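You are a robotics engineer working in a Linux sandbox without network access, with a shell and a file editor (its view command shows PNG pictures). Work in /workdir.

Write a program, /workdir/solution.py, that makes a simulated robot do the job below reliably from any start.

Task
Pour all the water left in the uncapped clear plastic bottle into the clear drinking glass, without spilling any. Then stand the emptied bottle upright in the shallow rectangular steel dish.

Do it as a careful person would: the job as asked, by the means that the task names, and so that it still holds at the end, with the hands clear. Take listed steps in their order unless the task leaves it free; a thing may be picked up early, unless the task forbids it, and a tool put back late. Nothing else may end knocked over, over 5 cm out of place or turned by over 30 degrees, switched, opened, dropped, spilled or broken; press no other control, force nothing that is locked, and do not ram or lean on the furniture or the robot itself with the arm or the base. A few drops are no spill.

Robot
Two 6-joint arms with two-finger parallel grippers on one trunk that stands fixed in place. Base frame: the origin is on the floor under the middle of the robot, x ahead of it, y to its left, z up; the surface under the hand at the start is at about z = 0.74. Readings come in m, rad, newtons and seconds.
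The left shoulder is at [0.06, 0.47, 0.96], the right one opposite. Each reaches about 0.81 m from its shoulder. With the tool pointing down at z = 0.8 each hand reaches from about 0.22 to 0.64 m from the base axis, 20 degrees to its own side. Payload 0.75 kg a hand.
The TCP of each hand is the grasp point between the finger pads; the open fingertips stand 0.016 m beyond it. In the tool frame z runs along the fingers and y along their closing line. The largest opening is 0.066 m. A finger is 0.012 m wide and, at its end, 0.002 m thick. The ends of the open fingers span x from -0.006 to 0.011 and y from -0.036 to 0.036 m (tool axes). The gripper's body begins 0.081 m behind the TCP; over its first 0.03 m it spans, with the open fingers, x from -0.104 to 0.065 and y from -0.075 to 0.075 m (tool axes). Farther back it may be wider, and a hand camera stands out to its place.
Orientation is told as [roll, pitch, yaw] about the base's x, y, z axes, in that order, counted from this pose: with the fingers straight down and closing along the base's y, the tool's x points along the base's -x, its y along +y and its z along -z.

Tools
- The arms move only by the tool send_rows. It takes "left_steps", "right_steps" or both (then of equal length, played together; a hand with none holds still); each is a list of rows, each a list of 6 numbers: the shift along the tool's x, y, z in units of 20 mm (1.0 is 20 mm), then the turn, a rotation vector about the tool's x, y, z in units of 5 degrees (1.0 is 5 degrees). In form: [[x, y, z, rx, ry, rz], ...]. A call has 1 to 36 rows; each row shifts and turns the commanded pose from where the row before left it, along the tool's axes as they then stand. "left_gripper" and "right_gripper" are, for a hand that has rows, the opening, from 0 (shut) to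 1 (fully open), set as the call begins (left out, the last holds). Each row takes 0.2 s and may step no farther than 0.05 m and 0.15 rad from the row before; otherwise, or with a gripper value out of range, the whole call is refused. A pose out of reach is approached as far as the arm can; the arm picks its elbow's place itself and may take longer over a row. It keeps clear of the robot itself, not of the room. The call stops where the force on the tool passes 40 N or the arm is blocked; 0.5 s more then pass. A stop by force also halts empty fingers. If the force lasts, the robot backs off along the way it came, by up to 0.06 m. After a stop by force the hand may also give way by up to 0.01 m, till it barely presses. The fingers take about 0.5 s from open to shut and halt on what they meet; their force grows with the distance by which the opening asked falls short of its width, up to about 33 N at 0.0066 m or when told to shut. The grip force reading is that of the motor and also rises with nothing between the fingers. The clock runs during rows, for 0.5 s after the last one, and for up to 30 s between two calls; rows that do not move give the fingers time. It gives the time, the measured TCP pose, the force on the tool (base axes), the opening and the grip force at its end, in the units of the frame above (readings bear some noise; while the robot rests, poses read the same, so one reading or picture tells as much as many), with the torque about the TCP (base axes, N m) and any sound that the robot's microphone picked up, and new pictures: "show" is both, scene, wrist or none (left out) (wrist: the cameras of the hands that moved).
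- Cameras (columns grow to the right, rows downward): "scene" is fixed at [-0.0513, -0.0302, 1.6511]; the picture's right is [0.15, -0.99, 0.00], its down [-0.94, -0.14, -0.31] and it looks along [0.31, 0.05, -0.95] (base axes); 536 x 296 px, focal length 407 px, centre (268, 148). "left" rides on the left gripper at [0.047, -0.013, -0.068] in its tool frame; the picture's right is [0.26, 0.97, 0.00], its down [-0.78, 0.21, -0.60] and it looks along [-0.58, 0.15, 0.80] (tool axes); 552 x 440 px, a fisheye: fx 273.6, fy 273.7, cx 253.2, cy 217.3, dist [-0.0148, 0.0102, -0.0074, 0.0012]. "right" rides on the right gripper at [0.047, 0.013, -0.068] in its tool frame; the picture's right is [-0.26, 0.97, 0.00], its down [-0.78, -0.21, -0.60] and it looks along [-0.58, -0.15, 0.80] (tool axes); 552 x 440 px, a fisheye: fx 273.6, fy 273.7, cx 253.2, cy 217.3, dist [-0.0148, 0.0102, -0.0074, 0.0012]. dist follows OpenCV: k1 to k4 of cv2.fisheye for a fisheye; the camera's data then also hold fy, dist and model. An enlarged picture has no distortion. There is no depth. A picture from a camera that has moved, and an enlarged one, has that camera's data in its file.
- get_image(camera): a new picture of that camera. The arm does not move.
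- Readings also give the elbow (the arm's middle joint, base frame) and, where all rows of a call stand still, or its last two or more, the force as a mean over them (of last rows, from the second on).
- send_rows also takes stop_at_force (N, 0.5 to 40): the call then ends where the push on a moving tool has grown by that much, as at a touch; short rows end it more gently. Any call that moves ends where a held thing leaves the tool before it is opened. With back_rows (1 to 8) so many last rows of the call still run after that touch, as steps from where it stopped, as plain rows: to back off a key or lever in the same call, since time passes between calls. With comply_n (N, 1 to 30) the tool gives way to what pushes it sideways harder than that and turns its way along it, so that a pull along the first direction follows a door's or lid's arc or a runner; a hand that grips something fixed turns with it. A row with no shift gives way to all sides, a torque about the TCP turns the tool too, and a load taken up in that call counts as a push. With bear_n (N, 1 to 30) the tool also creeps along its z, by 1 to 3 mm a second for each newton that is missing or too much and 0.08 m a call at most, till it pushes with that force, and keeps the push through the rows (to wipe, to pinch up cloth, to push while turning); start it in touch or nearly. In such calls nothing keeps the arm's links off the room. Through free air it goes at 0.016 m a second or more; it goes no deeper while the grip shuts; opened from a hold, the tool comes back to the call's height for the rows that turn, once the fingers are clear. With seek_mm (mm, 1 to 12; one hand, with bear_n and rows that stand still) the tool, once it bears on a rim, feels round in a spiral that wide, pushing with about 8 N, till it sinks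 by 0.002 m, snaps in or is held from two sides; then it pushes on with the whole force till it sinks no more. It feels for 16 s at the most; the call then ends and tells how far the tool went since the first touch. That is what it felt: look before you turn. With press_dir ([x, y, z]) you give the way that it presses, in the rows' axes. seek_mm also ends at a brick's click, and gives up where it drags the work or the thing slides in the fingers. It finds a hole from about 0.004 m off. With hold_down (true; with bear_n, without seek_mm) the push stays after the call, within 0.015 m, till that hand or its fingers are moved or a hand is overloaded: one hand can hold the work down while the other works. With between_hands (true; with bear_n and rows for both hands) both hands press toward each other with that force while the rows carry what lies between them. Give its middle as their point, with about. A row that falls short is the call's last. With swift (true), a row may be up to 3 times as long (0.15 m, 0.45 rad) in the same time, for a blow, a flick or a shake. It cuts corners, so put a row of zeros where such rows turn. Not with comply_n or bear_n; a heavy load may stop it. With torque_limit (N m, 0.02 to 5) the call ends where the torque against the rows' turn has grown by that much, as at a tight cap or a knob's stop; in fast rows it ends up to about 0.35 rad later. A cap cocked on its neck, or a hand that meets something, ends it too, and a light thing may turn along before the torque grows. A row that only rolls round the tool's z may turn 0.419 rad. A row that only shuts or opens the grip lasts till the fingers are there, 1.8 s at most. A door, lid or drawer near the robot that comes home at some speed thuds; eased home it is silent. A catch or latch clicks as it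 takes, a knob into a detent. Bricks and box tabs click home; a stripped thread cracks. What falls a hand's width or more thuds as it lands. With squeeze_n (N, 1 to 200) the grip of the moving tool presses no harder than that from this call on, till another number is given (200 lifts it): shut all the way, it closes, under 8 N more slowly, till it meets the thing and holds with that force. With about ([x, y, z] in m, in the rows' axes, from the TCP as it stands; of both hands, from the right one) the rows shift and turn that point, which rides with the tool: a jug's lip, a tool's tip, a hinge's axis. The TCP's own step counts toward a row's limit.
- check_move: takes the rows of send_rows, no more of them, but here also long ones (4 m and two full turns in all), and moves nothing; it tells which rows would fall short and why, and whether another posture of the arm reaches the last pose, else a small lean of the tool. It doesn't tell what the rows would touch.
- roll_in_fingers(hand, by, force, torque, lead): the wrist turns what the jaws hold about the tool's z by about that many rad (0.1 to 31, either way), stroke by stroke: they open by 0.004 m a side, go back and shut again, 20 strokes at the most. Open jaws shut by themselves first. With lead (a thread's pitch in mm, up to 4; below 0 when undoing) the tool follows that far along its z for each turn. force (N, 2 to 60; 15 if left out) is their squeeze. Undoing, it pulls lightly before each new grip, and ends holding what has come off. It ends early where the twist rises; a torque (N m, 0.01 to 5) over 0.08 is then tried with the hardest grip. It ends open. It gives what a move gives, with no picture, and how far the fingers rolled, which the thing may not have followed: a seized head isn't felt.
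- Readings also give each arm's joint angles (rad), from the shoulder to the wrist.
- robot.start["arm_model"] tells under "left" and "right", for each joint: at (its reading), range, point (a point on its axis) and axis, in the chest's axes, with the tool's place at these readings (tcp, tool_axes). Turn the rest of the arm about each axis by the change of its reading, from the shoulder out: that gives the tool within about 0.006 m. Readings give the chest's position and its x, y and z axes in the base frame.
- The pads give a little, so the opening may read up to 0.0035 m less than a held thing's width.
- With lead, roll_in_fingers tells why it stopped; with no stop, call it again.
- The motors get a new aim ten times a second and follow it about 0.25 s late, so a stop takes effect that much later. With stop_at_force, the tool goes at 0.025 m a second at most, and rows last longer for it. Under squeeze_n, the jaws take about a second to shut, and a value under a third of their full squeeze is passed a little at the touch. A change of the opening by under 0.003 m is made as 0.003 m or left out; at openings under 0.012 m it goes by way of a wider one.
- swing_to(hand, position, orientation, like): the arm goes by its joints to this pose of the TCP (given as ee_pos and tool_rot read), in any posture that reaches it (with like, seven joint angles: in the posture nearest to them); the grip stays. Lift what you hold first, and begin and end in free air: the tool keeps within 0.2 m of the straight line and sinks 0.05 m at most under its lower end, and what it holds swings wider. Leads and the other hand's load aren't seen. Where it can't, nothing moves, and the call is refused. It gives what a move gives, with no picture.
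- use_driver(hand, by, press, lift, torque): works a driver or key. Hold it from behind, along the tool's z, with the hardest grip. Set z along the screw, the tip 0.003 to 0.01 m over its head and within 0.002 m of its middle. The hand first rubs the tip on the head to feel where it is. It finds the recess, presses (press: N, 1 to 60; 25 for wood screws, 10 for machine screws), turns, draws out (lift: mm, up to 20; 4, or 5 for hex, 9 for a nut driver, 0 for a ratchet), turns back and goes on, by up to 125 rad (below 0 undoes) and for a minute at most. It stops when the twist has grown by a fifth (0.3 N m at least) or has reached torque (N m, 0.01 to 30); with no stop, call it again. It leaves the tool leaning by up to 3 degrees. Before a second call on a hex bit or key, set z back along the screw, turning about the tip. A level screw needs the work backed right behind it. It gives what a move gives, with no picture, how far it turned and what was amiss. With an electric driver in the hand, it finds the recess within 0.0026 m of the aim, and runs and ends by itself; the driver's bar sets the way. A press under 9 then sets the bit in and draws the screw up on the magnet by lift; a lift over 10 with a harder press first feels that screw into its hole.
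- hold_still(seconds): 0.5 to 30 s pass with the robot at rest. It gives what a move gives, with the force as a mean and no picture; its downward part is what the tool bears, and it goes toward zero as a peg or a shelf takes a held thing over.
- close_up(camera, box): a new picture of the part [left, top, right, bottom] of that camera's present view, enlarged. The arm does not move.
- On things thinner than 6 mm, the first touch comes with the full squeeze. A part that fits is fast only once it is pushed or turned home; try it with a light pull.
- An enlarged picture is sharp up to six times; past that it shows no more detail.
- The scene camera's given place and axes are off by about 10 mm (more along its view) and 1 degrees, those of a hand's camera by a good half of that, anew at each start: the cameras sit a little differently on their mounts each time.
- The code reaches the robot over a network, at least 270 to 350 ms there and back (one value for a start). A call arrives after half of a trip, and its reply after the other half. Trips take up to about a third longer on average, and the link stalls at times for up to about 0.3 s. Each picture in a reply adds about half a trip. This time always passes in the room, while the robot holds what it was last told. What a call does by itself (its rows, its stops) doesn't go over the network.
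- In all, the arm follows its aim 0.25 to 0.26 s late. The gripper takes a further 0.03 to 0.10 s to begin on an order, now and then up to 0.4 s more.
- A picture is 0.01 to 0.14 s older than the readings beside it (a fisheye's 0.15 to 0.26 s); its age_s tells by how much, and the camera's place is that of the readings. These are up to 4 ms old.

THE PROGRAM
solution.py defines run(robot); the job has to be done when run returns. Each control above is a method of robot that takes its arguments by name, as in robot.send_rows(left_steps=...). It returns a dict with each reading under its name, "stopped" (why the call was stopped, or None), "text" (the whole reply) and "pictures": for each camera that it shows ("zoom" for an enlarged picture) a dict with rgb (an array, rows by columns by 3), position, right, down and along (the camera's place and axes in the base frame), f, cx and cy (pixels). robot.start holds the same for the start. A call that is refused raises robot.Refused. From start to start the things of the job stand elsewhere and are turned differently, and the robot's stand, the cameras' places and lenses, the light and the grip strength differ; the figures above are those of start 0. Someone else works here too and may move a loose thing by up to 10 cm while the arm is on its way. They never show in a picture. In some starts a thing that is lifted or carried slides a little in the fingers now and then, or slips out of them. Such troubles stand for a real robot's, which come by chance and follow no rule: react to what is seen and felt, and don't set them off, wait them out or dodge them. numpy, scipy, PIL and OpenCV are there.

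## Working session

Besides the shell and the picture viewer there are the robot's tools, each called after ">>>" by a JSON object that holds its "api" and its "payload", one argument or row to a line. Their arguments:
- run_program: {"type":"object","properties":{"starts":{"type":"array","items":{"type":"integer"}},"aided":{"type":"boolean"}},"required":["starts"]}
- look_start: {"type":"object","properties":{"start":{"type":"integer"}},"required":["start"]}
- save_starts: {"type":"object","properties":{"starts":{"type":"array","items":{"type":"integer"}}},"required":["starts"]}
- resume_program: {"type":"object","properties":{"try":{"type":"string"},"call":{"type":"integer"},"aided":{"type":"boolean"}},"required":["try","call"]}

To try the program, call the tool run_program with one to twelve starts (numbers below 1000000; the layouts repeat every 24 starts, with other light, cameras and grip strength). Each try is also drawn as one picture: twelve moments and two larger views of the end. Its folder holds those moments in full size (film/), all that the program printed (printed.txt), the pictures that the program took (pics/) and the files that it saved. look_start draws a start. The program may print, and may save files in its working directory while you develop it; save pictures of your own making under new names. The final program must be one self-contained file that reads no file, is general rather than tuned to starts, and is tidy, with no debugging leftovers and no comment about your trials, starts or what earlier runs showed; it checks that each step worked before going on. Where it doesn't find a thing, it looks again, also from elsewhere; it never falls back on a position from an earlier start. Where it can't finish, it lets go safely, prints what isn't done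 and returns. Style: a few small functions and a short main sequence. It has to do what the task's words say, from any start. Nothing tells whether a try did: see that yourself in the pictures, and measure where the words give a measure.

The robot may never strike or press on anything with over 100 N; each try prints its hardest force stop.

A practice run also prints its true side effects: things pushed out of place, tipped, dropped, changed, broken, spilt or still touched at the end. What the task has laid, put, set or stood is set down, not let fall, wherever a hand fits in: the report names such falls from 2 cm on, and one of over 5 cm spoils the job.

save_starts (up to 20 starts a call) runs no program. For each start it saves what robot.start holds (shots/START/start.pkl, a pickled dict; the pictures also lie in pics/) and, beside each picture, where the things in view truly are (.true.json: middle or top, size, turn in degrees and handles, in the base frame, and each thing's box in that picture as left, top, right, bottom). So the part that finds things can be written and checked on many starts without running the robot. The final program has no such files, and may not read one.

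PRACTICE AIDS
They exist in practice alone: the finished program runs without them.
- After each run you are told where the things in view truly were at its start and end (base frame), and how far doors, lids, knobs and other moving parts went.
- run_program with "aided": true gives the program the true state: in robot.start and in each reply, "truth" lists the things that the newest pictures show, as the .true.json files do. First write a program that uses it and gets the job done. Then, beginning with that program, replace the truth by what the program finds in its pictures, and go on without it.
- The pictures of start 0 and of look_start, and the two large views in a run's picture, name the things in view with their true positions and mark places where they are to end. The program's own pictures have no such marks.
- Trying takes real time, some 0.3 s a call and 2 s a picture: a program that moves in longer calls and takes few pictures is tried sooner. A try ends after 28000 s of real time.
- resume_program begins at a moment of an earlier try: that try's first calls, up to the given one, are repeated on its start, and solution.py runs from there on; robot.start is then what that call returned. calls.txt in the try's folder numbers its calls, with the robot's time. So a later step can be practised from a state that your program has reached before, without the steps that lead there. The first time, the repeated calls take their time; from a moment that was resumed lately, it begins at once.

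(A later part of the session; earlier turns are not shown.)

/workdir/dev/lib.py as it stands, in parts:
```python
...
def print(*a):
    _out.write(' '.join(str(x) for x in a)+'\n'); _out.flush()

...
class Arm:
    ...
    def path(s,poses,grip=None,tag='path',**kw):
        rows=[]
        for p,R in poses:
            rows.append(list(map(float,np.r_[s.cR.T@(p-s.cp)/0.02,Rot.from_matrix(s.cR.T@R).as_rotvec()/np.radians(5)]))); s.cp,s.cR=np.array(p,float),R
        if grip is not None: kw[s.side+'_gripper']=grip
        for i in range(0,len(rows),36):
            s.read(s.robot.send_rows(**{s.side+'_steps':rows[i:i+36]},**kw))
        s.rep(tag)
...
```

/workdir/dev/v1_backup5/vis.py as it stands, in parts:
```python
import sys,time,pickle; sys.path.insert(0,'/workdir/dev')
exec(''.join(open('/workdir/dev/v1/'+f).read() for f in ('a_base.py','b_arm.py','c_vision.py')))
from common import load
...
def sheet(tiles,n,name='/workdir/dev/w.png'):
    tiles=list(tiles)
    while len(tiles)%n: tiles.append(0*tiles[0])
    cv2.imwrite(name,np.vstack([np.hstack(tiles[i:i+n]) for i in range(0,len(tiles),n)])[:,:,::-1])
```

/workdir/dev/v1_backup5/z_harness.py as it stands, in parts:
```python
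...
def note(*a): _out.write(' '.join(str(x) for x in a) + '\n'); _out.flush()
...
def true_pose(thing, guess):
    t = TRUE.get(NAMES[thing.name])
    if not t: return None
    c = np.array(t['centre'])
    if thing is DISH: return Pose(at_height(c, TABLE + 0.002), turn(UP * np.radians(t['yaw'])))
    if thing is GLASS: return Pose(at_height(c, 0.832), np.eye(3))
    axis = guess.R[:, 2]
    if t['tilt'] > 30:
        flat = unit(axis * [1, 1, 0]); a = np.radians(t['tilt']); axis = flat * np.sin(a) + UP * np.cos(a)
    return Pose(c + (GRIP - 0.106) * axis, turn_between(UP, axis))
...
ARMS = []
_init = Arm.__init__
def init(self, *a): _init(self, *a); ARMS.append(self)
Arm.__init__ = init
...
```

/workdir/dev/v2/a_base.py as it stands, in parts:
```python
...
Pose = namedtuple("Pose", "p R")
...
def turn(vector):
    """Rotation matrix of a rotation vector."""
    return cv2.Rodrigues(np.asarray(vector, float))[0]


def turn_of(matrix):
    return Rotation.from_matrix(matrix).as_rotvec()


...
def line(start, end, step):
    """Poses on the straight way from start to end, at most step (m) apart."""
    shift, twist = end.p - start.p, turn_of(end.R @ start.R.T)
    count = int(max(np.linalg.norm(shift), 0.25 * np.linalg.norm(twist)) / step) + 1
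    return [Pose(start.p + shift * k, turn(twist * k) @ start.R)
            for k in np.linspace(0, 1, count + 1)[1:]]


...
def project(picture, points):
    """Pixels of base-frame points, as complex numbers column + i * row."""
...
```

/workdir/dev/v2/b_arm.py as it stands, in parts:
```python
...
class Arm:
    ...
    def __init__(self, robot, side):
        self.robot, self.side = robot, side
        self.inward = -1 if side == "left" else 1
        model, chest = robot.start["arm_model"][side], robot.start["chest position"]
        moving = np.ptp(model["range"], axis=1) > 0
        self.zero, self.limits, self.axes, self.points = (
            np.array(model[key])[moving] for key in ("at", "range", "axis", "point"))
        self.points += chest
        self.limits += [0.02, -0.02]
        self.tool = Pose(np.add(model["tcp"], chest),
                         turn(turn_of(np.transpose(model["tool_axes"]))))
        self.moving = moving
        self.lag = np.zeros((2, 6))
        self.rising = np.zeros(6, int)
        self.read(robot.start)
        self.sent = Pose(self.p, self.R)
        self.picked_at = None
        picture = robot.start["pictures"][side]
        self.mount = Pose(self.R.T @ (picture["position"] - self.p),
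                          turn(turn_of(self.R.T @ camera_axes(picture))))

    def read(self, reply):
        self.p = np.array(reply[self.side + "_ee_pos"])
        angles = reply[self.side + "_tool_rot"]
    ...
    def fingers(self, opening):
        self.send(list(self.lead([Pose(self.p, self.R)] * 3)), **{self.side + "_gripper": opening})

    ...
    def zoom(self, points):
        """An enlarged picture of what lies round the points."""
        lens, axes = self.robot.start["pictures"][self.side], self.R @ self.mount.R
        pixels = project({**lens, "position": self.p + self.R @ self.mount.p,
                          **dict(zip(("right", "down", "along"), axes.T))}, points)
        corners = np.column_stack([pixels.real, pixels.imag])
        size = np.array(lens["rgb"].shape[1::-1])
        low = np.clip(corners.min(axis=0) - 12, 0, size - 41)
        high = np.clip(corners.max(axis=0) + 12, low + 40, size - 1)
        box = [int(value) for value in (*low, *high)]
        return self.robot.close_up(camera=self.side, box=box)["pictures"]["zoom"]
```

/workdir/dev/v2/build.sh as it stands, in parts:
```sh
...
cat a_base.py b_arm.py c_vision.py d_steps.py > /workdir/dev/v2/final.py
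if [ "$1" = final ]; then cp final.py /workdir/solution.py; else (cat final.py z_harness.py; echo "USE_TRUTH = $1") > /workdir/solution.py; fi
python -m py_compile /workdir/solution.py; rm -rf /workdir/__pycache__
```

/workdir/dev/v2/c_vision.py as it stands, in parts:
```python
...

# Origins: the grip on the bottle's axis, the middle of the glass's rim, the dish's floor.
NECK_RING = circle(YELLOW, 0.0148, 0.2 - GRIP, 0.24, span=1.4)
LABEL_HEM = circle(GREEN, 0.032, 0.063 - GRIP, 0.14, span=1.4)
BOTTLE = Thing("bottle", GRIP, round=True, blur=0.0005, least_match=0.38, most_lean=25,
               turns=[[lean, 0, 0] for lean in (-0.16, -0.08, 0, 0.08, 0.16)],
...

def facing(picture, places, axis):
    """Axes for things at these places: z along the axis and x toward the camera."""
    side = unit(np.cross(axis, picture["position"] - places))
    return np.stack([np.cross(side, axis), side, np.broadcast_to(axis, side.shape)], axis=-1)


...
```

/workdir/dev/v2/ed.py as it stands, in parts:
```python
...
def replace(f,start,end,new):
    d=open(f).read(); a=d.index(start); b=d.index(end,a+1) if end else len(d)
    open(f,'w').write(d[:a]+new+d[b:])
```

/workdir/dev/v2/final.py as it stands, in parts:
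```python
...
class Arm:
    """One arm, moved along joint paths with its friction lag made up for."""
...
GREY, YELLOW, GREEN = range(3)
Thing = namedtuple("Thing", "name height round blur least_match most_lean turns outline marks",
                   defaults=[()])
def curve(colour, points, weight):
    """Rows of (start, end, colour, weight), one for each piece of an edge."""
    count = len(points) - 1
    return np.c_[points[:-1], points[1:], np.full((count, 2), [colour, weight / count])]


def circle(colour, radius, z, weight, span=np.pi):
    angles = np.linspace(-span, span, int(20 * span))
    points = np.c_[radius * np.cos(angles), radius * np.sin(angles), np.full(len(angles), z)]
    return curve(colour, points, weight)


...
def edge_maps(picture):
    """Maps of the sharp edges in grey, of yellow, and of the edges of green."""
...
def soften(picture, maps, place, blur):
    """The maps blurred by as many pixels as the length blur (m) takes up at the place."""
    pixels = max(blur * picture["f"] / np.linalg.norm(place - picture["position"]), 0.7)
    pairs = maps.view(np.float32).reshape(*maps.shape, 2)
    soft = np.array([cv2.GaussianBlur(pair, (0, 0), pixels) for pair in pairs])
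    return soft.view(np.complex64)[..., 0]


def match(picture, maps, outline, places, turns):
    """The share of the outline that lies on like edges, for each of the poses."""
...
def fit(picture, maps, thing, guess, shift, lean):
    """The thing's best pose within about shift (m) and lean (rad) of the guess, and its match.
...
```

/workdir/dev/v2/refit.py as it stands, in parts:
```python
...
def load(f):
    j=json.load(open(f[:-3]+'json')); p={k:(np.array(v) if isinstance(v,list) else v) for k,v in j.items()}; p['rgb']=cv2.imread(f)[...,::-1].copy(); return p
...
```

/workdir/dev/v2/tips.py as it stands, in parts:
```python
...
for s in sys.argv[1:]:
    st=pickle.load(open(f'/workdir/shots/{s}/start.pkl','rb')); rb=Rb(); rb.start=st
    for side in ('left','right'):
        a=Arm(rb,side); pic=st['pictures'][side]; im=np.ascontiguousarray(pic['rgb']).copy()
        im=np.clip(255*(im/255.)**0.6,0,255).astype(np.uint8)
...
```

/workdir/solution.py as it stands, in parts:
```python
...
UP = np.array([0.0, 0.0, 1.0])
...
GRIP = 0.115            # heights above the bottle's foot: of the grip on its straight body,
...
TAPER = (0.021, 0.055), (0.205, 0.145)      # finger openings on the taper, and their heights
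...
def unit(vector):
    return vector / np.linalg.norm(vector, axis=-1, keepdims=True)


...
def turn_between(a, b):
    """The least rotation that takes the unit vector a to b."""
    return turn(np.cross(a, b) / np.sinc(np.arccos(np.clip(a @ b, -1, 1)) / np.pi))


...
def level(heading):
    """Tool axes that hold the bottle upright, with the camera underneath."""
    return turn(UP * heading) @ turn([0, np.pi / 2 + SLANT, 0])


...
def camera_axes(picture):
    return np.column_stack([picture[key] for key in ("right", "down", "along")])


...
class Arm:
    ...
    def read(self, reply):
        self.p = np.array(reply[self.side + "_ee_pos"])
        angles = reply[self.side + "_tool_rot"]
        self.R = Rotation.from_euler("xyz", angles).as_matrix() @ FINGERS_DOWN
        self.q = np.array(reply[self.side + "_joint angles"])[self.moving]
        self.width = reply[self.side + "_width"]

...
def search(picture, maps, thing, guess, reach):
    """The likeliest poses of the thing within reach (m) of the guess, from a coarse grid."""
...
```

View /workdir/dev/w.png

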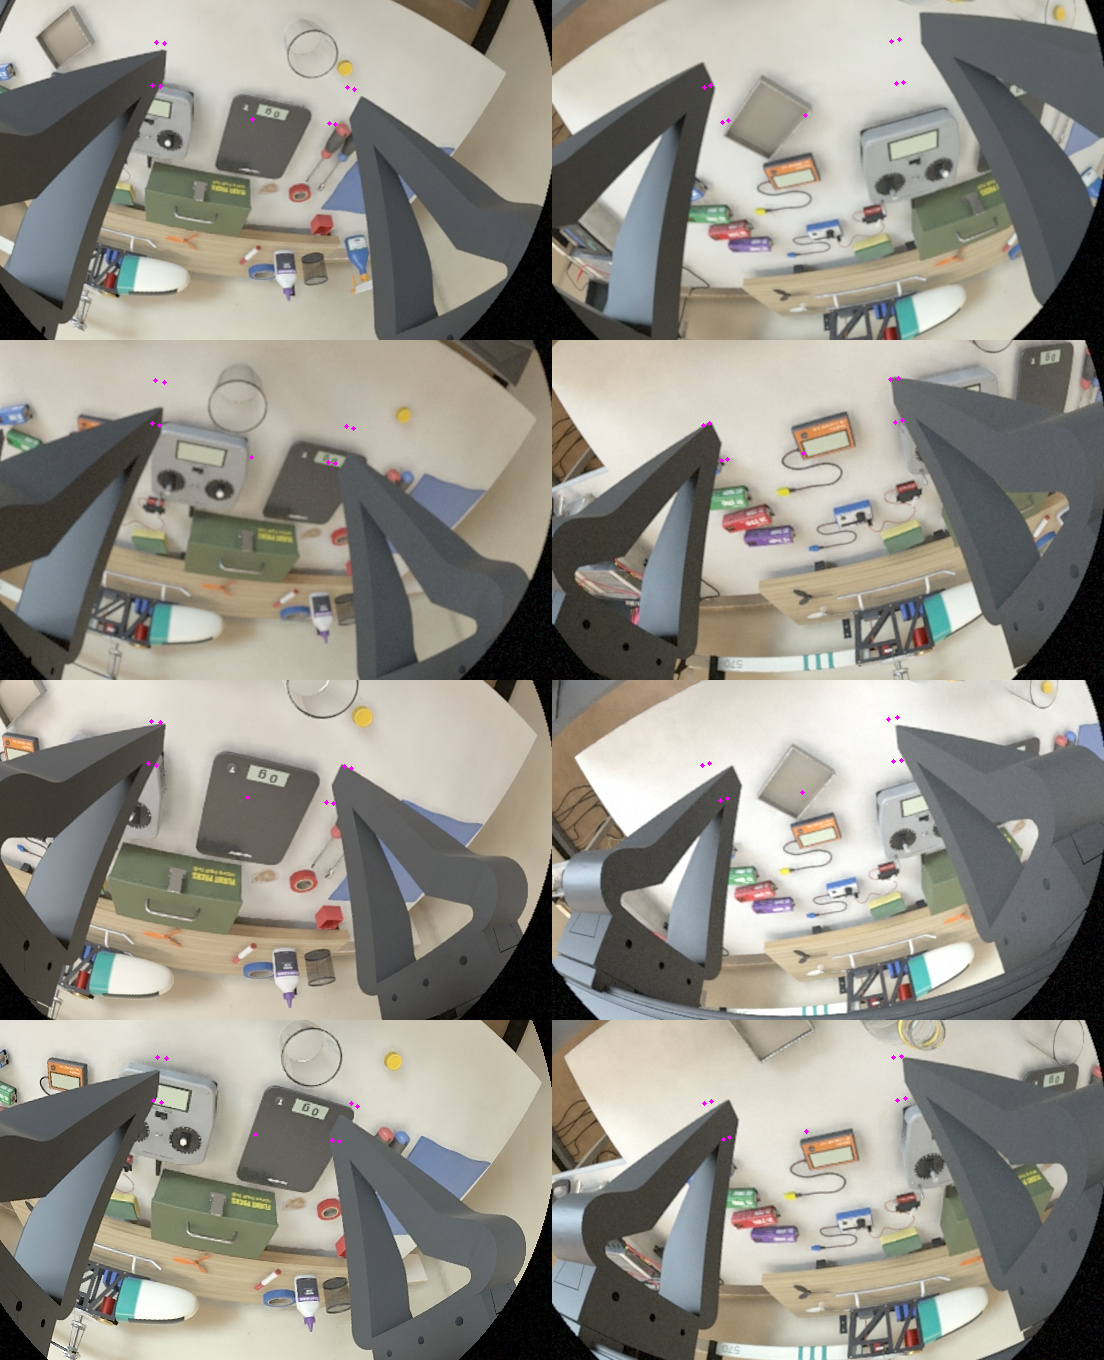

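```bash
cd /workdir/dev/v2; cat > tips2.py <<'E'
from vis import *
tiles=[]
for s,side in ((1,'left'),(0,'right')):
    st=pickle.load(open(f'/workdir/shots/{s}/start.pkl','rb'))
    im=np.clip(255*(st['pictures'][side]['rgb']/255.)**0.55,0,255).astype(np.uint8)
    im=cv2.resize(im[120:440],None,fx=3,fy=3,interpolation=cv2.INTER_CUBIC)
    for x in range(0,552,50): cv2.line(im,(3*x+1,0),(3*x+1,12),(255,0,0),1); cv2.putText(im,str(x),(3*x+3,22),0,0.45,(255,0,0),1)
    for y in range(150,440,50): cv2.line(im,(0,3*(y-120)+1),(12,3*(y-120)+1),(255,0,0),1); cv2.putText(im,str(y),(14,3*(y-120)+5),0,0.45,(255,0,0),1)
    cv2.imwrite(f'/workdir/dev/w_{side}.png',im[:,:,::-1])
E
python tips2.py
```

```text
(no output)
```

View /workdir/dev/w_left.png

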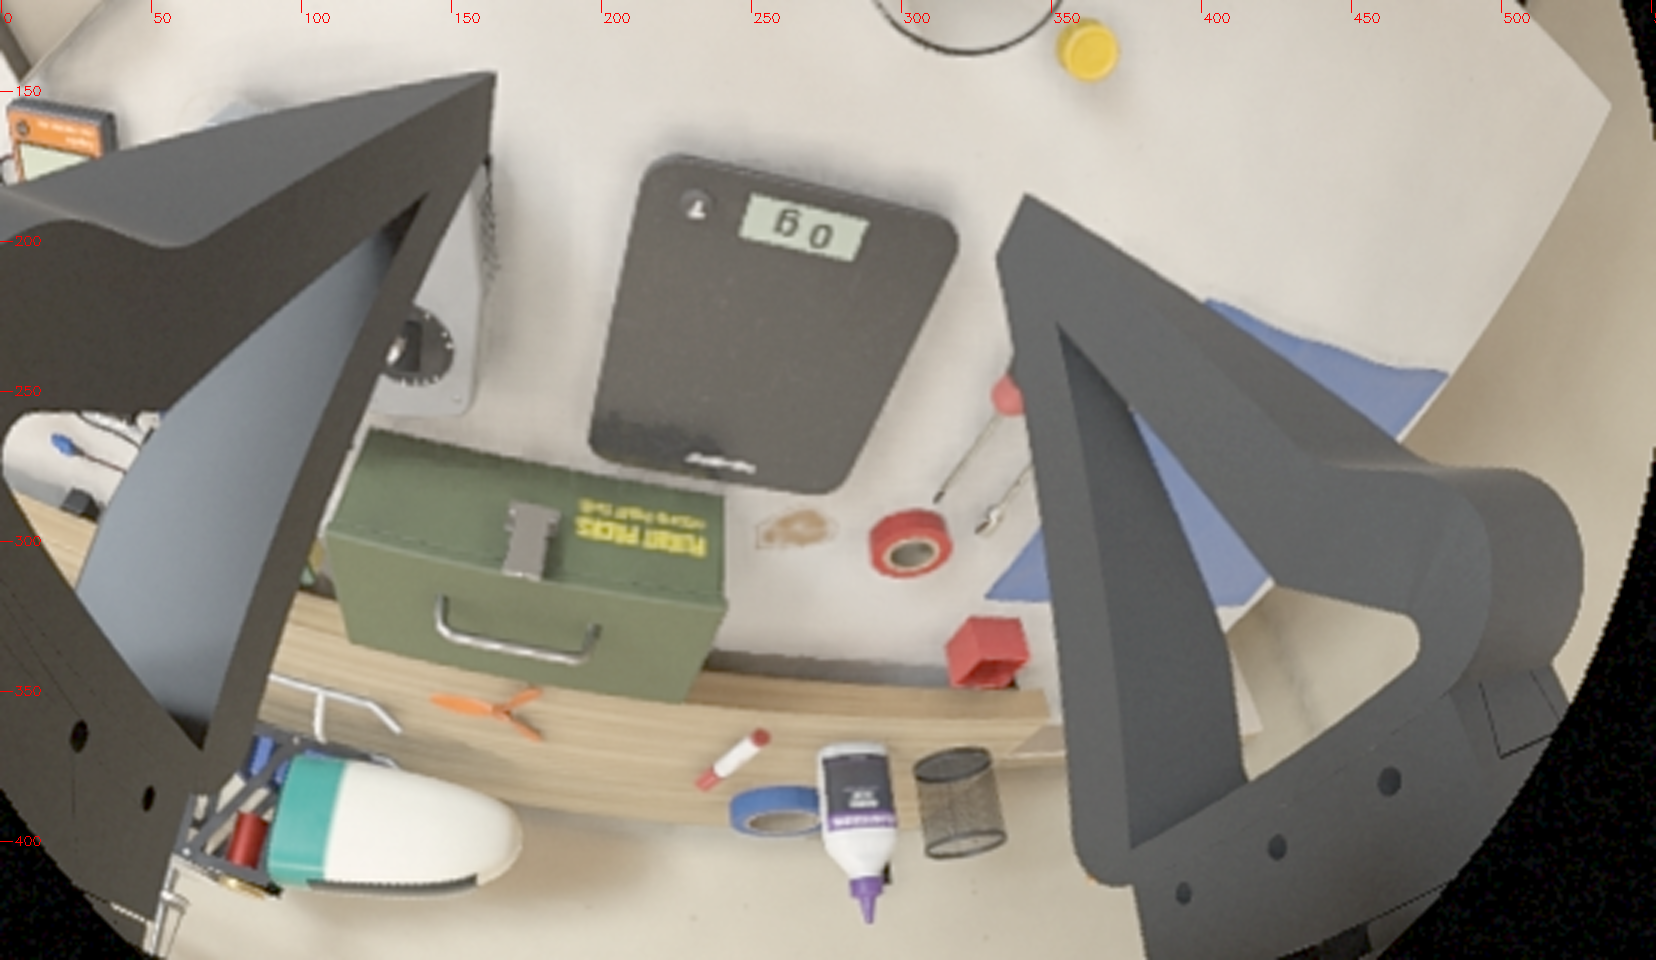

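View /workdir/dev/w_right.png

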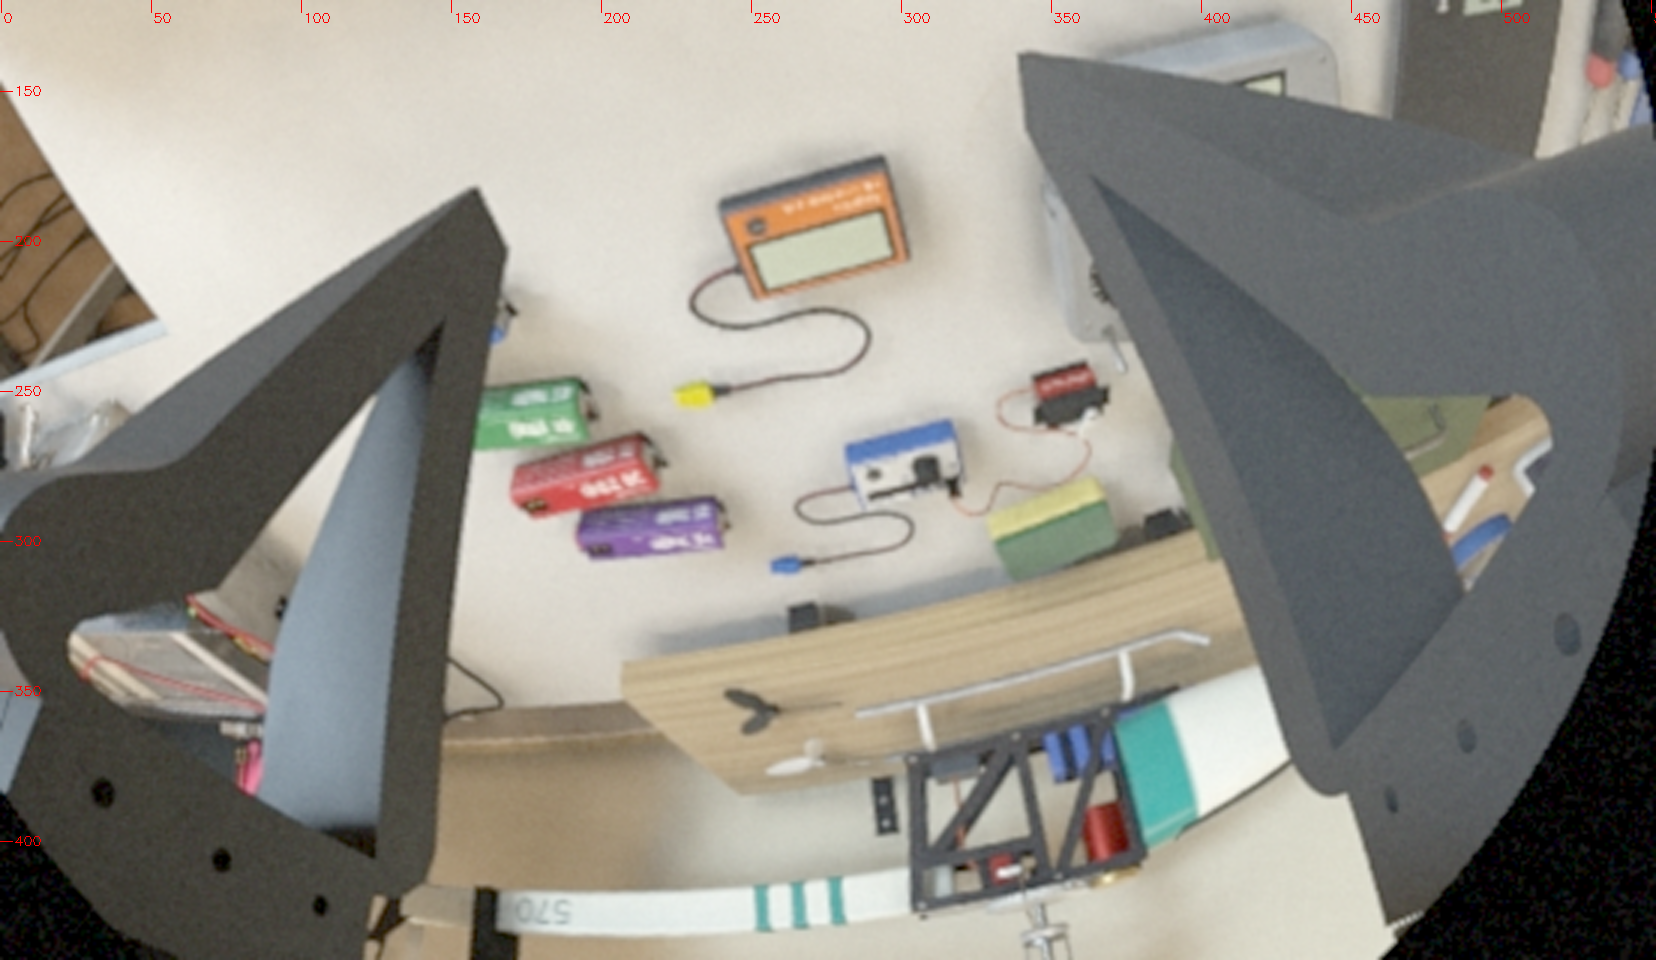

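```bash
cd /workdir/dev/v2; cat > tips3.py <<'E'
from vis import *
from scipy.optimize import least_squares
class Rb: pass
def get(s,side):
    st=pickle.load(open(f'/workdir/shots/{s}/start.pkl','rb')); rb=Rb(); rb.start=st
    return Arm(rb,side), st['pictures'][side]
def back(a,pic,px,y):
    px=complex(px[0]/3-1/3,px[1]/3-1/3+120)
    f=lambda v:(lambda z:[z.real,z.imag])(project(pic,(a.p+a.R@[v[0],y,v[1]])[None])[0]-px)
    v=least_squares(f,[0,0]).x; return np.array([v[0],y,v[1]])*1000
if __name__=='__main__':
    a,pic=get(1,'left')
    for px in ((495,73),(490,160),(375,370),(240,760),(200,240)): print('L -',back(a,pic,px,-0.033))
    for px in ((1025,195),(997,257),(1040,530),(1075,840),(1310,460)): print('L +',back(a,pic,px,0.033))
    a,pic=get(0,'right')
    for px in ((475,187),(507,252),(465,500),(435,850),(185,460)): print('R -',back(a,pic,px,-0.033))
    for px in ((1020,52),(1026,130),(1150,390),(1295,765),(1350,218)): print('R +',back(a,pic,px,0.033))
    for y in (0.036,0.04,0.044,0.048,0.052):
        a,pic=get(1,'left'); print(y,back(a,pic,(250,128),-y),back(a,pic,(20,183),-y),back(a,pic,(1200,302),y),back(a,pic,(1400,442),y))
E
python tips3.py
```

```text
L - [  7.766 -33.     22.653]
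L - [ -5.585 -33.     25.008]
L - [ -5.237 -33.    -15.824]
L - [ -9.841 -33.    -52.138]
L - [ 24.268 -33.    -38.166]
L + [ 9.829 33.    19.126]
L + [ 0.559 33.    18.568]
L + [ -7.758  33.    -18.639]
L + [-13.205  33.    -49.974]
L + [ 23.264  33.    -37.111]
R - [ 11.334 -33.     16.753]
R - [  1.304 -33.     16.708]
R - [ -6.822 -33.    -17.617]
R - [-15.149 -33.    -52.79 ]
R - [ 23.402 -33.    -39.62 ]
R + [12.931 33.    13.757]
R + [ 2.437 33.    15.356]
R + [ -2.032  33.    -23.823]
R + [ -3.014  33.    -56.725]
R + [ 28.278  33.    -44.811]
0.036 [ 24.567 -36.    -27.629] [ 31.916 -36.    -46.421] [ 20.336  36.    -15.134] [ 28.339  36.    -39.999]
0.04 [ 20.717 -40.    -21.372] [ 29.254 -40.    -43.203] [ 17.963  40.    -10.802] [ 26.643  40.    -37.771]
0.044 [ 16.867 -44.    -15.114] [ 26.592 -44.    -39.984] [15.591 44.    -6.47 ] [ 24.948  44.    -35.543]
0.048 [ 13.017 -48.     -8.857] [ 23.931 -48.    -36.766] [13.218 48.    -2.137] [ 23.252  48.    -33.316]
0.052 [  9.167 -52.     -2.599] [ 21.269 -52.    -33.547] [10.845 52.     2.195] [ 21.556  52.    -31.088]
```

```bash
cd /workdir/dev/v2; cat > tips4.py <<'E'
from tips3 import *
import os
from scipy.optimize import minimize
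def model(v):
    v=np.array(v)/1000
    out=[]
    for s in (-1,1):
        P=np.array([[v[0],v[1],-0.03],[v[2],v[3],v[4]],[v[5],0.033,v[4]],[v[6],0.033,-0.04]])*[1,s,1]
        out+=[curve(GREY,np.linspace(a,b,16),w) for a,b,w in zip(P,P[1:],(0.2,0.1,0.2))]
    return np.vstack(out)
def thing(v): return Thing("fingers",0,round=False,blur=0.0003,least_match=0.4,most_lean=5,turns=[],outline=model(v))
D=[(s,side,*get(s,side)) for s in sorted(map(int,os.listdir('/workdir/shots'))) for side in ('left','right')]
M=[edge_maps(d[3]) for d in D]
v=[24,42,11,34,16,0.5,-8]
if __name__=='__main__':
  for it in range(3):
    T=thing(v); F=[fit(pic,m,T,Pose(a.p,a.R),0.006,0.01) for (s,side,a,pic),m in zip(D,M)]
    off=np.array([d[2].R.T@(f[0].p-d[2].p) for d,f in zip(D,F)])*1000; sh=np.array([f[1] for f in F])
    print(it,np.round(v,1),'share',sh.mean().round(2),np.sort(sh)[:6],'L',off[::2].mean(0),off[::2].std(0),'R',off[1::2].mean(0),off[1::2].std(0),flush=True)
    S=[soften(d[3],m,d[2].p,0.0004) for d,m in zip(D,M)]
    v=minimize(lambda v:-np.mean([match(d[3],s,model(v),f[0].p[None],f[0].R[None])[0] for d,s,f in zip(D,S,F)]),v,method='Nelder-Mead',options=dict(maxfev=250,initial_simplex=np.array(v)+np.vstack([np.zeros(7),np.eye(7)]))).x
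  pickle.dump((v,[(tuple(f[0]),f[1]) for f in F],off),open('tips.pkl','wb'))
  print(v)
  for d,o,s in zip(D,off,sh):
    if np.linalg.norm(o)>11 or s<0.4: print(d[0],d[1],o,s)
E
time python tips4.py
```

```text
0 [24.  42.  11.  34.  16.   0.5 -8. ] share 0.69 [0.458 0.473 0.527 0.551 0.558 0.564] L [-2.5   -0.259  1.765] [4.198 3.034 5.098] R [-1.739  0.682 -0.863] [4.995 3.39  5.13 ]
1 [23.9 42.2 11.1 33.3 15.6  1.6 -8. ] share 0.71 [0.374 0.482 0.549 0.558 0.577 0.587] L [-2.563 -0.298  1.962] [4.207 3.014 5.078] R [-1.859  0.582 -0.504] [4.896 3.424 5.232]
2 [23.9 42.2 11.1 33.3 15.5  1.7 -8. ] share 0.71 [0.439 0.484 0.549 0.56  0.577 0.582] L [-2.55  -0.291  1.976] [4.199 3.003 5.09 ] R [-1.796  0.674 -0.564] [5.034 3.37  5.29 ]
[23.895 42.18  11.078 33.275 15.533  1.662 -7.998]
1 right [-7.035  4.7    9.572] 0.750240046505438
4 left [-10.438  -3.175   8.88 ] 0.5816220641213243
6 left [-5.871 -3.564 12.736] 0.6830098960436318
7 left [-8.705 -0.86   8.204] 0.5768456167736393
11 right [  2.256   2.751 -12.646] 0.7261797089093268
12 right [-12.413  -1.877  13.265] 0.6858377628881709
17 right [-10.352   4.867   6.129] 0.7185927110292962
20 right [-11.378  -0.778   1.025] 0.672771655567135
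23 left [-6.731 -0.72   9.267] 0.7332613876269289
29 left [ 7.527 -6.324 -7.528] 0.7754257887259156
37 left [-9.731  4.644 12.287] 0.4838327395683059
48121 right [11.917  6.63  -9.692] 0.7438594438576435
real	1m13.294s
user	1m11.380s
sys	0m1.929s
```

```bash
cd /workdir/dev/v2; cat > tips5.py <<'E'
from tips4 import *
v,F,off=pickle.load(open('tips.pkl','rb')); T=thing(v)
order=list(np.argsort([f[1] for f in F])[:8])+list(np.argsort(-np.linalg.norm(off,axis=1))[:4])
tiles=[]
for k in order:
    s,side,a,pic=D[k]; P=Pose(*F[k][0]); im=np.clip(255*(pic['rgb']/255.)**0.6,0,255).astype(np.uint8)
    for z in project(pic,P.p+T.outline[:,:3]@P.R.T): cv2.circle(im,(int(z.real),int(z.imag)),1,(255,0,255),-1)
    im=im[90:400].copy(); cv2.putText(im,f"{s} {side} {F[k][1]:.2f} {off[k].round()}",(3,14),0,0.5,(0,0,255),1); tiles.append(im)
sheet(tiles,3)
E
python tips5.py
```

```text
(no output)
```

View /workdir/dev/w.png

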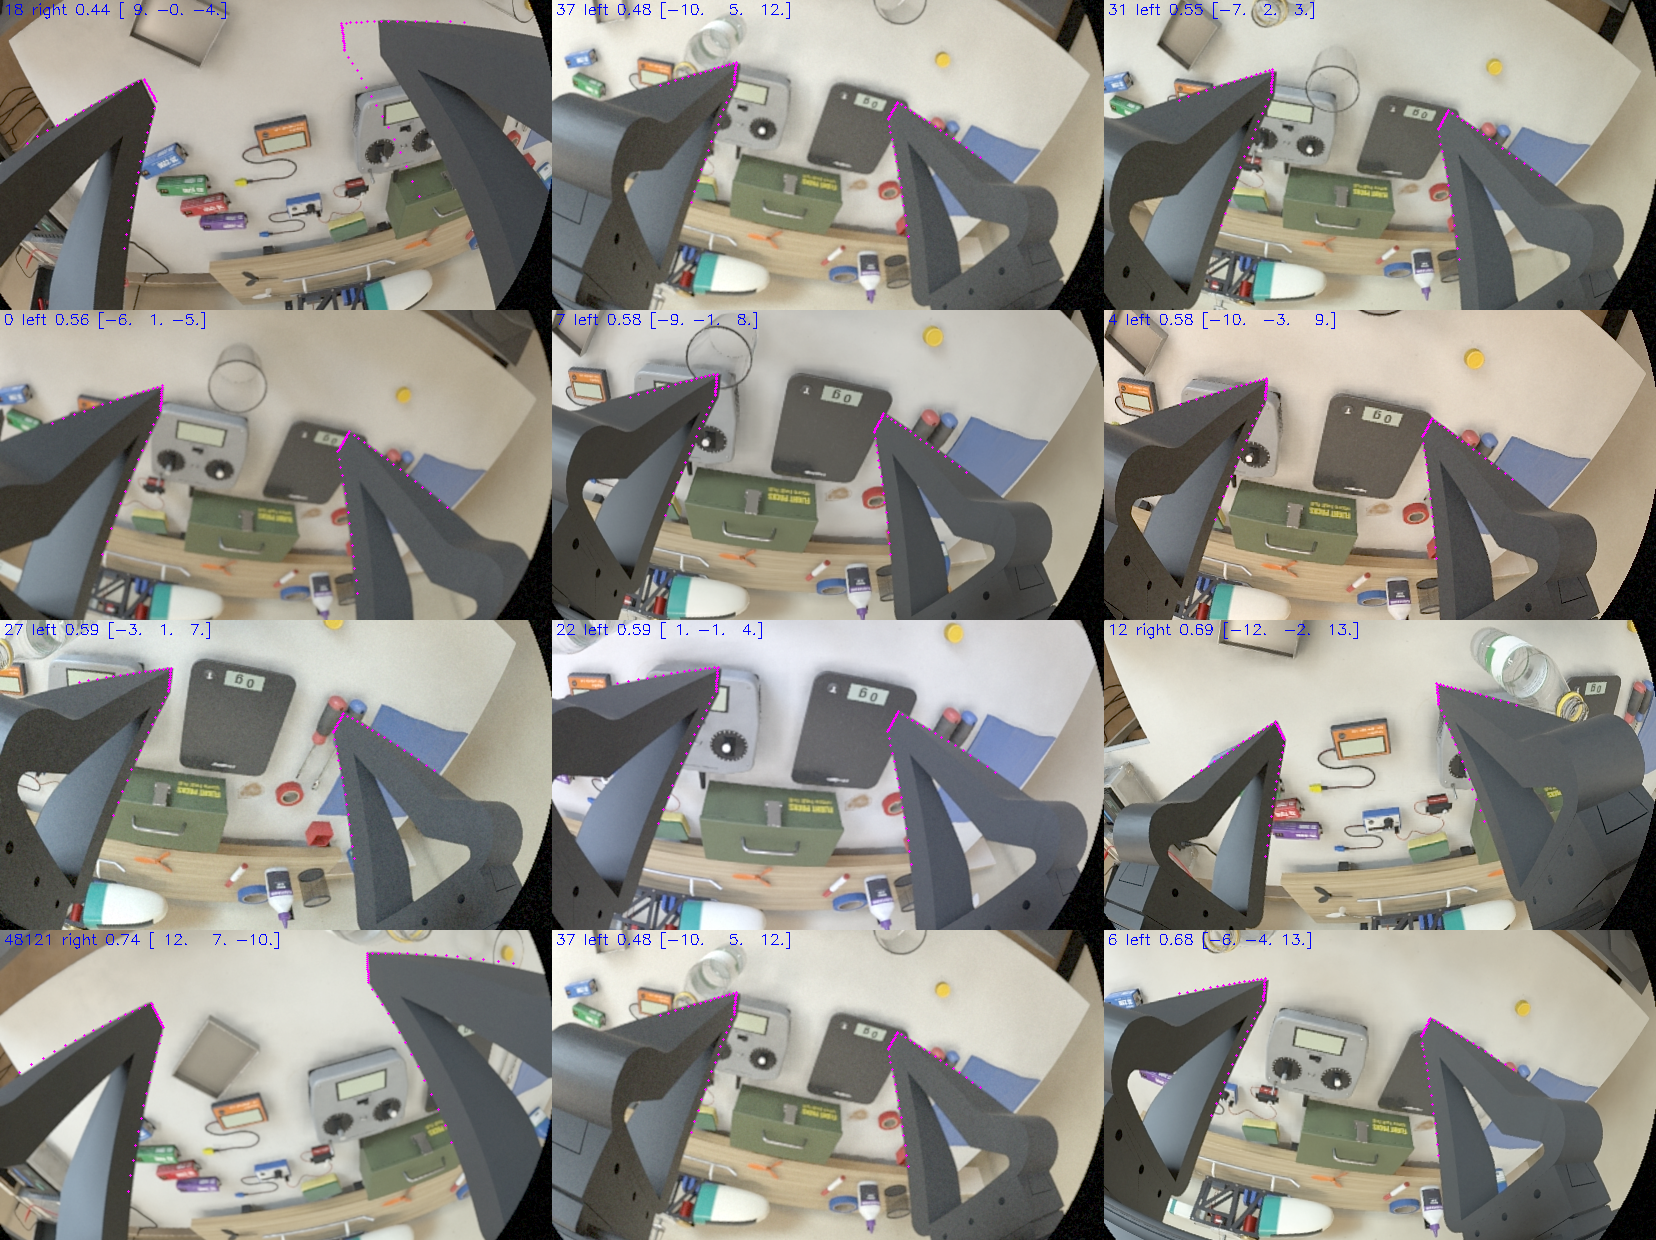

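```bash
cd /workdir/dev/v2; cat > tips6.py <<'E'
from vis import *
import glob,re,json,os
from PIL import Image
def model(v):
    v=np.array(v)/1000
    out=[]
    for s in (-1,1):
        P=np.array([[v[0],v[1],-0.03],[v[2],v[3],v[4]],[v[5],0.033,v[4]],[v[6],0.033,-0.04]])*[1,s,1]
        out+=[curve(GREY,np.linspace(a,b,16),w) for a,b,w in zip(P,P[1:],(0.2,0.1,0.2))]
    return np.vstack(out)
OUT=model([24,42,11,33.3,15.5,1.7,-8])
def offset(picture,p,R):
    maps,off=edge_maps(picture),np.zeros(3)
    for step,count in ((0.002,12),(0.0005,4)):
        tries=off+step*np.array(list(product(range(-count,count+1),repeat=3)))
        m=match(picture,soften(picture,maps,p,step/2),OUT[::2],p+tries@R.T,R[None])
        off=tries[np.argmax(m)]
    return off,m.max()
if __name__=='__main__':
    from tips3 import get
    v,F,off=pickle.load(open('tips.pkl','rb'))
    D=[(s,side,*get(s,side)) for s in sorted(map(int,os.listdir('/workdir/shots'))) for side in ('left','right')]
    t0=time.time(); O=[offset(pic,a.p,a.R) for s,side,a,pic in D]; print((time.time()-t0)/len(D))
    o=np.array([x[0] for x in O])*1000; sh=np.array([x[1] for x in O])
    print(o.mean(0),o.std(0),np.median(abs(o-off),axis=0),np.sort(sh)[:10],sh.mean())
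    for d,a,b,s in zip(D,o,off,sh):
        if abs(a-b).max()>2: print(d[:2],a,b,s)
E
python tips6.py; cat /workdir/runs/041_start48121/pics/000_right.json; ls /workdir/runs | sed 's/_.*//' | uniq -c | tail -22 | tr '\n' ' '; ls /workdir/runs/*/log.pkl | sed 's/.*runs\///; s/_.*//' | uniq -c | tr '\n' ' '
```

```text
0.16779899029504686
[-2.089  0.202  0.625] [4.687 3.301 5.902] [0.235 0.218 0.749] [0.469 0.538 0.54  0.549 0.586 0.602 0.611 0.611 0.626 0.634] 0.711380170446351
(1, 'right') [-6.5  5.   7.5] [-7.035  4.7    9.572] 0.7751906184302416
(10, 'left') [-3.  -1.   7.5] [-2.909 -0.733  4.509] 0.8084184603804289
(18, 'right') [ 13.   6. -18.] [ 9.429 -0.278 -4.451] 0.666657390959374
(34, 'left') [-6.5  3.5 10. ] [-6.35   3.536  7.523] 0.7478760608636587
(36, 'right') [-7.5  3.5  6. ] [-7.043  3.646  2.258] 0.7166759842179201
(37, 'right') [-4.  -4.5 -0.5] [-5.144 -4.882  2.179] 0.7773032964612021
{"position": [0.2421, 0.0071, 1.1054], "right": [0.2548, 0.9669, -0.0126], "down": [0.7792, -0.1975, 0.5948], "along": [0.5726, -0.1614, -0.8038], "f": 273.6, "cx": 253.2, "cy": 217.3, "fy": 273.7, "dist": [-0.0148, 0.0102, -0.0074, 0.0012], "model": "fisheye", "age_s": 0.217}      6 020       6 021       1 022       1 023       2 024       4 025       6 026       6 027       5 028       5 029       8 030       1 031       6 032      12 033      12 034      12 035      12 036       2 037       1 038       1 039       1 040       4 041       1 004       3 005       3 006       2 007       3 008       6 009       6 011      10 012       8 013       2 014       2 015       4 017       4 018       6 020       6 021       2 024       4 025       6 026       6 027       5 028       5 029       1 031       6 032      12 033       2 037       4 041 
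```

```bash
cd /workdir/dev/v2; cat > tips7.py <<'E'
from tips6 import *
from tips3 import get
MOUNT={side:get(0,side)[0].mount for side in ('left','right')}
rows=[]
for d in sorted(glob.glob('/workdir/runs/0*/log.pkl')):
    d=os.path.dirname(d); n=int(os.path.basename(d)[:3])
    if n<26 or not os.path.exists(d+'/pics/000_left.png'): continue
    L=pickle.load(open(d+'/log.pkl','rb')); T=open(d+'/out.txt').read().split('\n')
    entry=float(re.search(r'ENTRY = ([\d.]+)',open(d+'/solution.py').read())[1])
    O={}
    for side in MOUNT:
        pic={k:np.array(v) if isinstance(v,list) else v for k,v in json.load(open(f'{d}/pics/000_{side}.json')).items()}
        pic['rgb']=np.array(Image.open(f'{d}/pics/000_{side}.png').convert('RGB'))
        R=camera_axes(pic)@MOUNT[side].R.T; p=pic['position']-R@np.array([0.0478,-0.0128 if side=='left' else 0.0128,-0.0678])
        O[side]=offset(pic,p,R)[0]
    def parse(l):
        m=re.match(r'\s*([\d.]+) ([lr]) (\S+)\s+\[(.*?)\] w ([\d.]+).*?\[(.*?)\] (\d+)',l)
        return m and dict(t=float(m[1]),side=m[2],where=m[3],p=np.array(m[4].split(),float),w=float(m[5]),b=np.array(m[6].split(','),float),tilt=int(m[7]))
    last=None; ev=[]
    for l in T:
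        m=re.match(r'\s+spot (\d+) \S*close_in (left|right) bottle \[',l)
        if m: last=L[int(m[1])]; ev=[]; continue
        e=parse(l)
        if e and last:
            ev.append(e); cl=[x for x in ev if x['where'].endswith('clasp/fingers')]
            if len(cl)==3 or (len(cl)==1 and cl[0]['w']<0.01):
                ci=[x for x in ev if x['where'].endswith('close_in')]
                side=last['side']; hp,hR,_=last['arms'][side]; got=Pose(*last['got'])
                rows.append(dict(run=os.path.basename(d),side=side,off=O[side],hp=hp,hR=hR,got=tuple(got),entry=entry,b0=ci[0]['b'],arr=ci[-1],c1=cl[0],c3=cl[-1],empty='stand' in e['where']))
                last=None
pickle.dump(rows,open('grasps.pkl','wb')); print(len(rows))
E
time python tips7.py
cat > tips8.py <<'E'
from vis import *
rows=pickle.load(open('grasps.pkl','rb'))
X=[]
for r in rows:
    got=Pose(*r['got']); hR=r['hR']; y=hR[:,1]; fwd=unit(np.cross(y,UP)); R=turn_between(UP,got.R[:,2])@level(np.arctan2(fwd[1],fwd[0]))
    entry=got.p+(r['entry']-GRIP)*got.R[:,2]
    o=hR@r['off']; o2=R@r['off']
    v=entry-r['hp']; lev=turn_between(got.R[:,2],UP)@v-v
    miss=r['c1']['p']-(entry+0.008*fwd)
    h=np.interp(r['c1']['w'],*TAPER)-r['entry'] if r['c1']['w']>0.01 else np.nan
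    push=(r['c3']['b']-r['b0'])
    X.append([push@y,o@y,lev@y,miss@y, h,o[2],lev[2],miss[2],push@fwd,o@fwd,r['arr']['tilt'],r['c1']['tilt'],r['empty'],r['side']=='left', got.R[:,2]@fwd])
X=np.array(X); ok=~np.isnan(X[:,4])
for name,i,js in (('lateral',0,[1,2,3]),('height',4,[5,6,7])):
    A=np.c_[X[ok][:,js],np.ones(ok.sum())]; c=np.linalg.lstsq(A,X[ok,i],rcond=None)[0]
    print(name,'std',X[ok,i].std()*1000,'mean',X[ok,i].mean()*1000,'coef',c,'res',(X[ok,i]-A@c).std()*1000,'xs',X[ok][:,js].std(0)*1000,X[ok][:,js].mean(0)*1000)
for r,x in zip(rows,X):
    if x[10]>0 or abs(x[0])>0.007 or abs(x[4])>0.013: print(r['run'],r['side'],(x[:10]*1000).round(),x[10:13])
E
python tips8.py
```

```text
80
lateral std 4.6997517875014765 mean -0.4246006161452836 coef [ 1.07  -4.401  0.088  0.   ] res 3.2193146424456014 xs [3.144 0.201 1.512] [-0.608  0.047  0.448]
height std 7.025970940703971 mean 1.5562174236783182 coef [ 1.624 -0.596  1.393 -0.002] res 4.3835591350135745 xs [3.01  2.406 1.524] [ 1.761 -0.448 -0.049]
026_start15 left [-7.  2.  1.  0. -7.  3.  1.  0.  1. -1.] [0. 3. 0.]
027_start1025 right [12.  4.  0.  0. -2.  3.  2. -0. -0. -2.] [0. 3. 1.]
027_start1050 left [ 4.  1.  0.  1. 13. 11.  0. -1. -0.  5.] [0. 0. 0.]
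027_start1051 right [ 8.  3.  0.  3.  3.  4. -2. -2. -1. -3.] [0. 0. 1.]
028_start1001 left [-4. -4.  0.  2. 15.  6. -3.  0. -1.  9.] [0. 1. 0.]
028_start1052 left [-8. -3. -0.  0. -1.  3.  2. -0. -2.  2.] [0. 1. 0.]
028_start1052 right [-7. -3. -0.  1. 11.  4.  2. -1. -0. 14.] [0. 1. 1.]
028_start1068 right [-7. -6.  0.  0. 10.  5.  1.  2. -1. -1.] [0. 1. 1.]
029_start1076 left [11.  5. -0.  1.  4. -2.  4.  3. -1. 13.] [0. 2. 0.]
029_start1080 left [-9. -7. -0.  3.  6.  1. -3.  3. -1. -1.] [0. 0. 0.]
029_start1086 right [-8. -3.  0. -2.  1. -2. -1. -1.  0.  3.] [0. 2. 0.]
029_start1098 left [ -4.  -3.   0.   2. -10.  -4.   0.   1.   2.  -4.] [1. 1. 0.]
029_start1098 left [ -9.  -3.  -0.  -3. -15.  -4.   0.  -2.   1.  -4.] [2. 2. 0.]
031_start2006 right [-7. -2. -0.  1.  7.  1. -2.  1.  1.  2.] [0. 2. 0.]
033_start2014 left [-0.  2.  0. -1. 14.  4. -5. -1.  1. 13.] [0. 1. 0.]
033_start2019 left [-7. -6.  0. -0.  6. -5. -6.  5. -1. -4.] [0. 2. 0.]
033_start2023 left [ 9. -1. -0. -1.  7.  3. -3. -0.  1. -2.] [0. 2. 0.]
037_start48121 right [  8.   5.  -0.  -1. -19.  -5.   4.   0.   1. -14.] [4. 3. 1.]
037_start718233 left [ -7.  -4.   0.  -0. -10.  -2.   2.   0.  -1.  -0.] [0. 3. 0.]
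041_start48121 right [-76.   5.  -0.   1.  nan  -5.   4.  -1. 148. -14.] [ 6. 90.  1.]
041_start5029 right [ 7.  6.  0.  0.  3.  1. -1. -1. -1.  4.] [0. 3. 1.]
041_start5033 left [-1. -2.  0.  2. 15.  6. -3.  1. -0.  6.] [0. 0. 0.]
real	0m21.729s
user	0m17.315s
sys	0m3.339s
```

```bash
cd /workdir/dev; rm -rf v2_bak3; cp -r v2 v2_bak3; cd v2; python - <<'E'
import re
s=open('b_arm.py').read()
s=s.replace('''                          turn(turn_of(self.R.T @ camera_axes(picture))))

''','''                          turn(turn_of(self.R.T @ camera_axes(picture))))
        self.mount_error = mount_error(picture, self.sent)

''')
s=s.replace('''        lens, axes = self.robot.start["pictures"][self.side], self.R @ self.mount.R
        pixels = project({**lens, "position": self.p + self.R @ self.mount.p,
''','''        lens, axes = self.robot.start["pictures"][self.side], self.R @ self.mount.R
        error = self.R @ self.mount_error
        pixels = project({**lens, "position": self.p + self.R @ self.mount.p + error,
''')
s=s.replace('''        return self.robot.close_up(camera=self.side, box=box)["pictures"]["zoom"]
''','''        picture = self.robot.close_up(camera=self.side, box=box)["pictures"]["zoom"]
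        return {**picture, "position": picture["position"] + error}
''')
open('b_arm.py','w').write(s)
s=open('c_vision.py').read()
s=s.replace('''

# Origins: the grip on the bottle's axis, the middle of the glass's rim, the dish's floor.
''','''

def finger(side):
    """The outer, end and inner edges of an open finger, in the tool's axes."""
    corners = np.array([[0.022, 0.042, -0.03], [0.009, 0.0333, 0.0155],
                        [-0.0003, 0.033, 0.0155], [-0.01, 0.033, -0.04]]) * [1, side, 1]
    return np.vstack([curve(GREY, np.linspace(a, b, 9), weight)
                      for a, b, weight in zip(corners, corners[1:], (0.2, 0.1, 0.2))])


FINGERS = np.vstack([finger(-1), finger(1)])

# Origins: the grip on the bottle's axis, the middle of the glass's rim, the dish's floor.
''')
s=s.replace('''def facing(picture, places, axis):''','''def mount_error(picture, tool):
    """How far, in the tool's axes, a hand's camera lies off its given place, by the fingers."""
    maps, error = edge_maps(picture), np.zeros(3)
    for step, count in ((0.002, 12), (0.0005, 4)):
        tries = error + step * np.array(list(product(range(-count, count + 1), repeat=3)))
        soft = soften(picture, maps, tool.p, step / 2)
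        shares = match(picture, soft, FINGERS, tool.p - tries @ tool.R.T, tool.R[None])
        error = tries[np.argmax(shares)]
    return error if shares.max() > 0.4 else np.zeros(3)


def facing(picture, places, axis):''')
open('c_vision.py','w').write(s)
s=open('z_harness.py').read()
s=s.replace("def init(self, *a): _init(self, *a); ARMS.append(self)","def init(self, *a): _init(self, *a); ARMS.append(self); note('   mount', self.side, self.mount_error * 1000)")
s=s.replace("flat = unit(axis * [1, 1, 0])","flat = unit(axis * [1, 1, 0] + [1e-9, 0, 0])")
open('z_harness.py','w').write(s)
E
cat > tips9.py <<'E'
from vis import *
import glob,json,os
from PIL import Image
from tips3 import get
MOUNT={side:get(0,side)[0].mount for side in ('left','right')}
seen={}; R_=[]
for d in sorted(glob.glob('/workdir/runs/0*_start*'))+glob.glob('/workdir/shots/*'):
    s=d.split('start')[-1].split('/')[-1]
    if s in seen or not os.path.exists(d+'/pics/000_left.png') or int(os.path.basename(d)[:3]) in (38,39,40): continue
    seen[s]=1
    for side in MOUNT:
        pic={k:np.array(v) if isinstance(v,list) else v for k,v in json.load(open(f'{d}/pics/000_{side}.json')).items()}
        pic['rgb']=np.array(Image.open(f'{d}/pics/000_{side}.png').convert('RGB'))
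        R=camera_axes(pic)@MOUNT[side].R.T; p=pic['position']-R@np.array([0.0478,-0.0128 if side=='left' else 0.0128,-0.0678])
        e=mount_error(pic,Pose(p,R)); sh=match(pic,soften(pic,edge_maps(pic),p,0.00025),FINGERS,(p-R@e)[None],R[None])[0]
        R_.append((sh,s,side,e,pic,p-R@e,R))
E_=np.array([r[3] for r in R_])*1000; print(len(R_),E_.mean(0),E_.std(0),abs(E_).max(0),np.sort([r[0] for r in R_])[:12])
tiles=[]
for sh,s,side,e,pic,p,R in sorted(R_,key=lambda r:r[0])[:9]+sorted(R_,key=lambda r:-np.linalg.norm(r[3]))[:3]:
    im=np.clip(255*(pic['rgb']/255.)**0.6,0,255).astype(np.uint8)
    for z in project(pic,p+FINGERS[:,:3]@R.T): cv2.circle(im,(int(z.real),int(z.imag)),1,(255,0,255),-1)
    im=im[90:400].copy(); cv2.putText(im,f"{s} {side} {sh:.2f} {(e*1000).round()}",(3,14),0,0.5,(0,0,255),1); tiles.append(im)
sheet(tiles,3)
E
time python tips9.py
```

```text
262 [ 0.355  0.111 -0.941] [4.546 3.553 5.306] [15.  9. 16.] [0.468 0.474 0.492 0.505 0.509 0.51  0.511 0.517 0.532 0.539 0.544 0.547]
real	0m53.182s
user	0m49.140s
sys	0m3.512s
```

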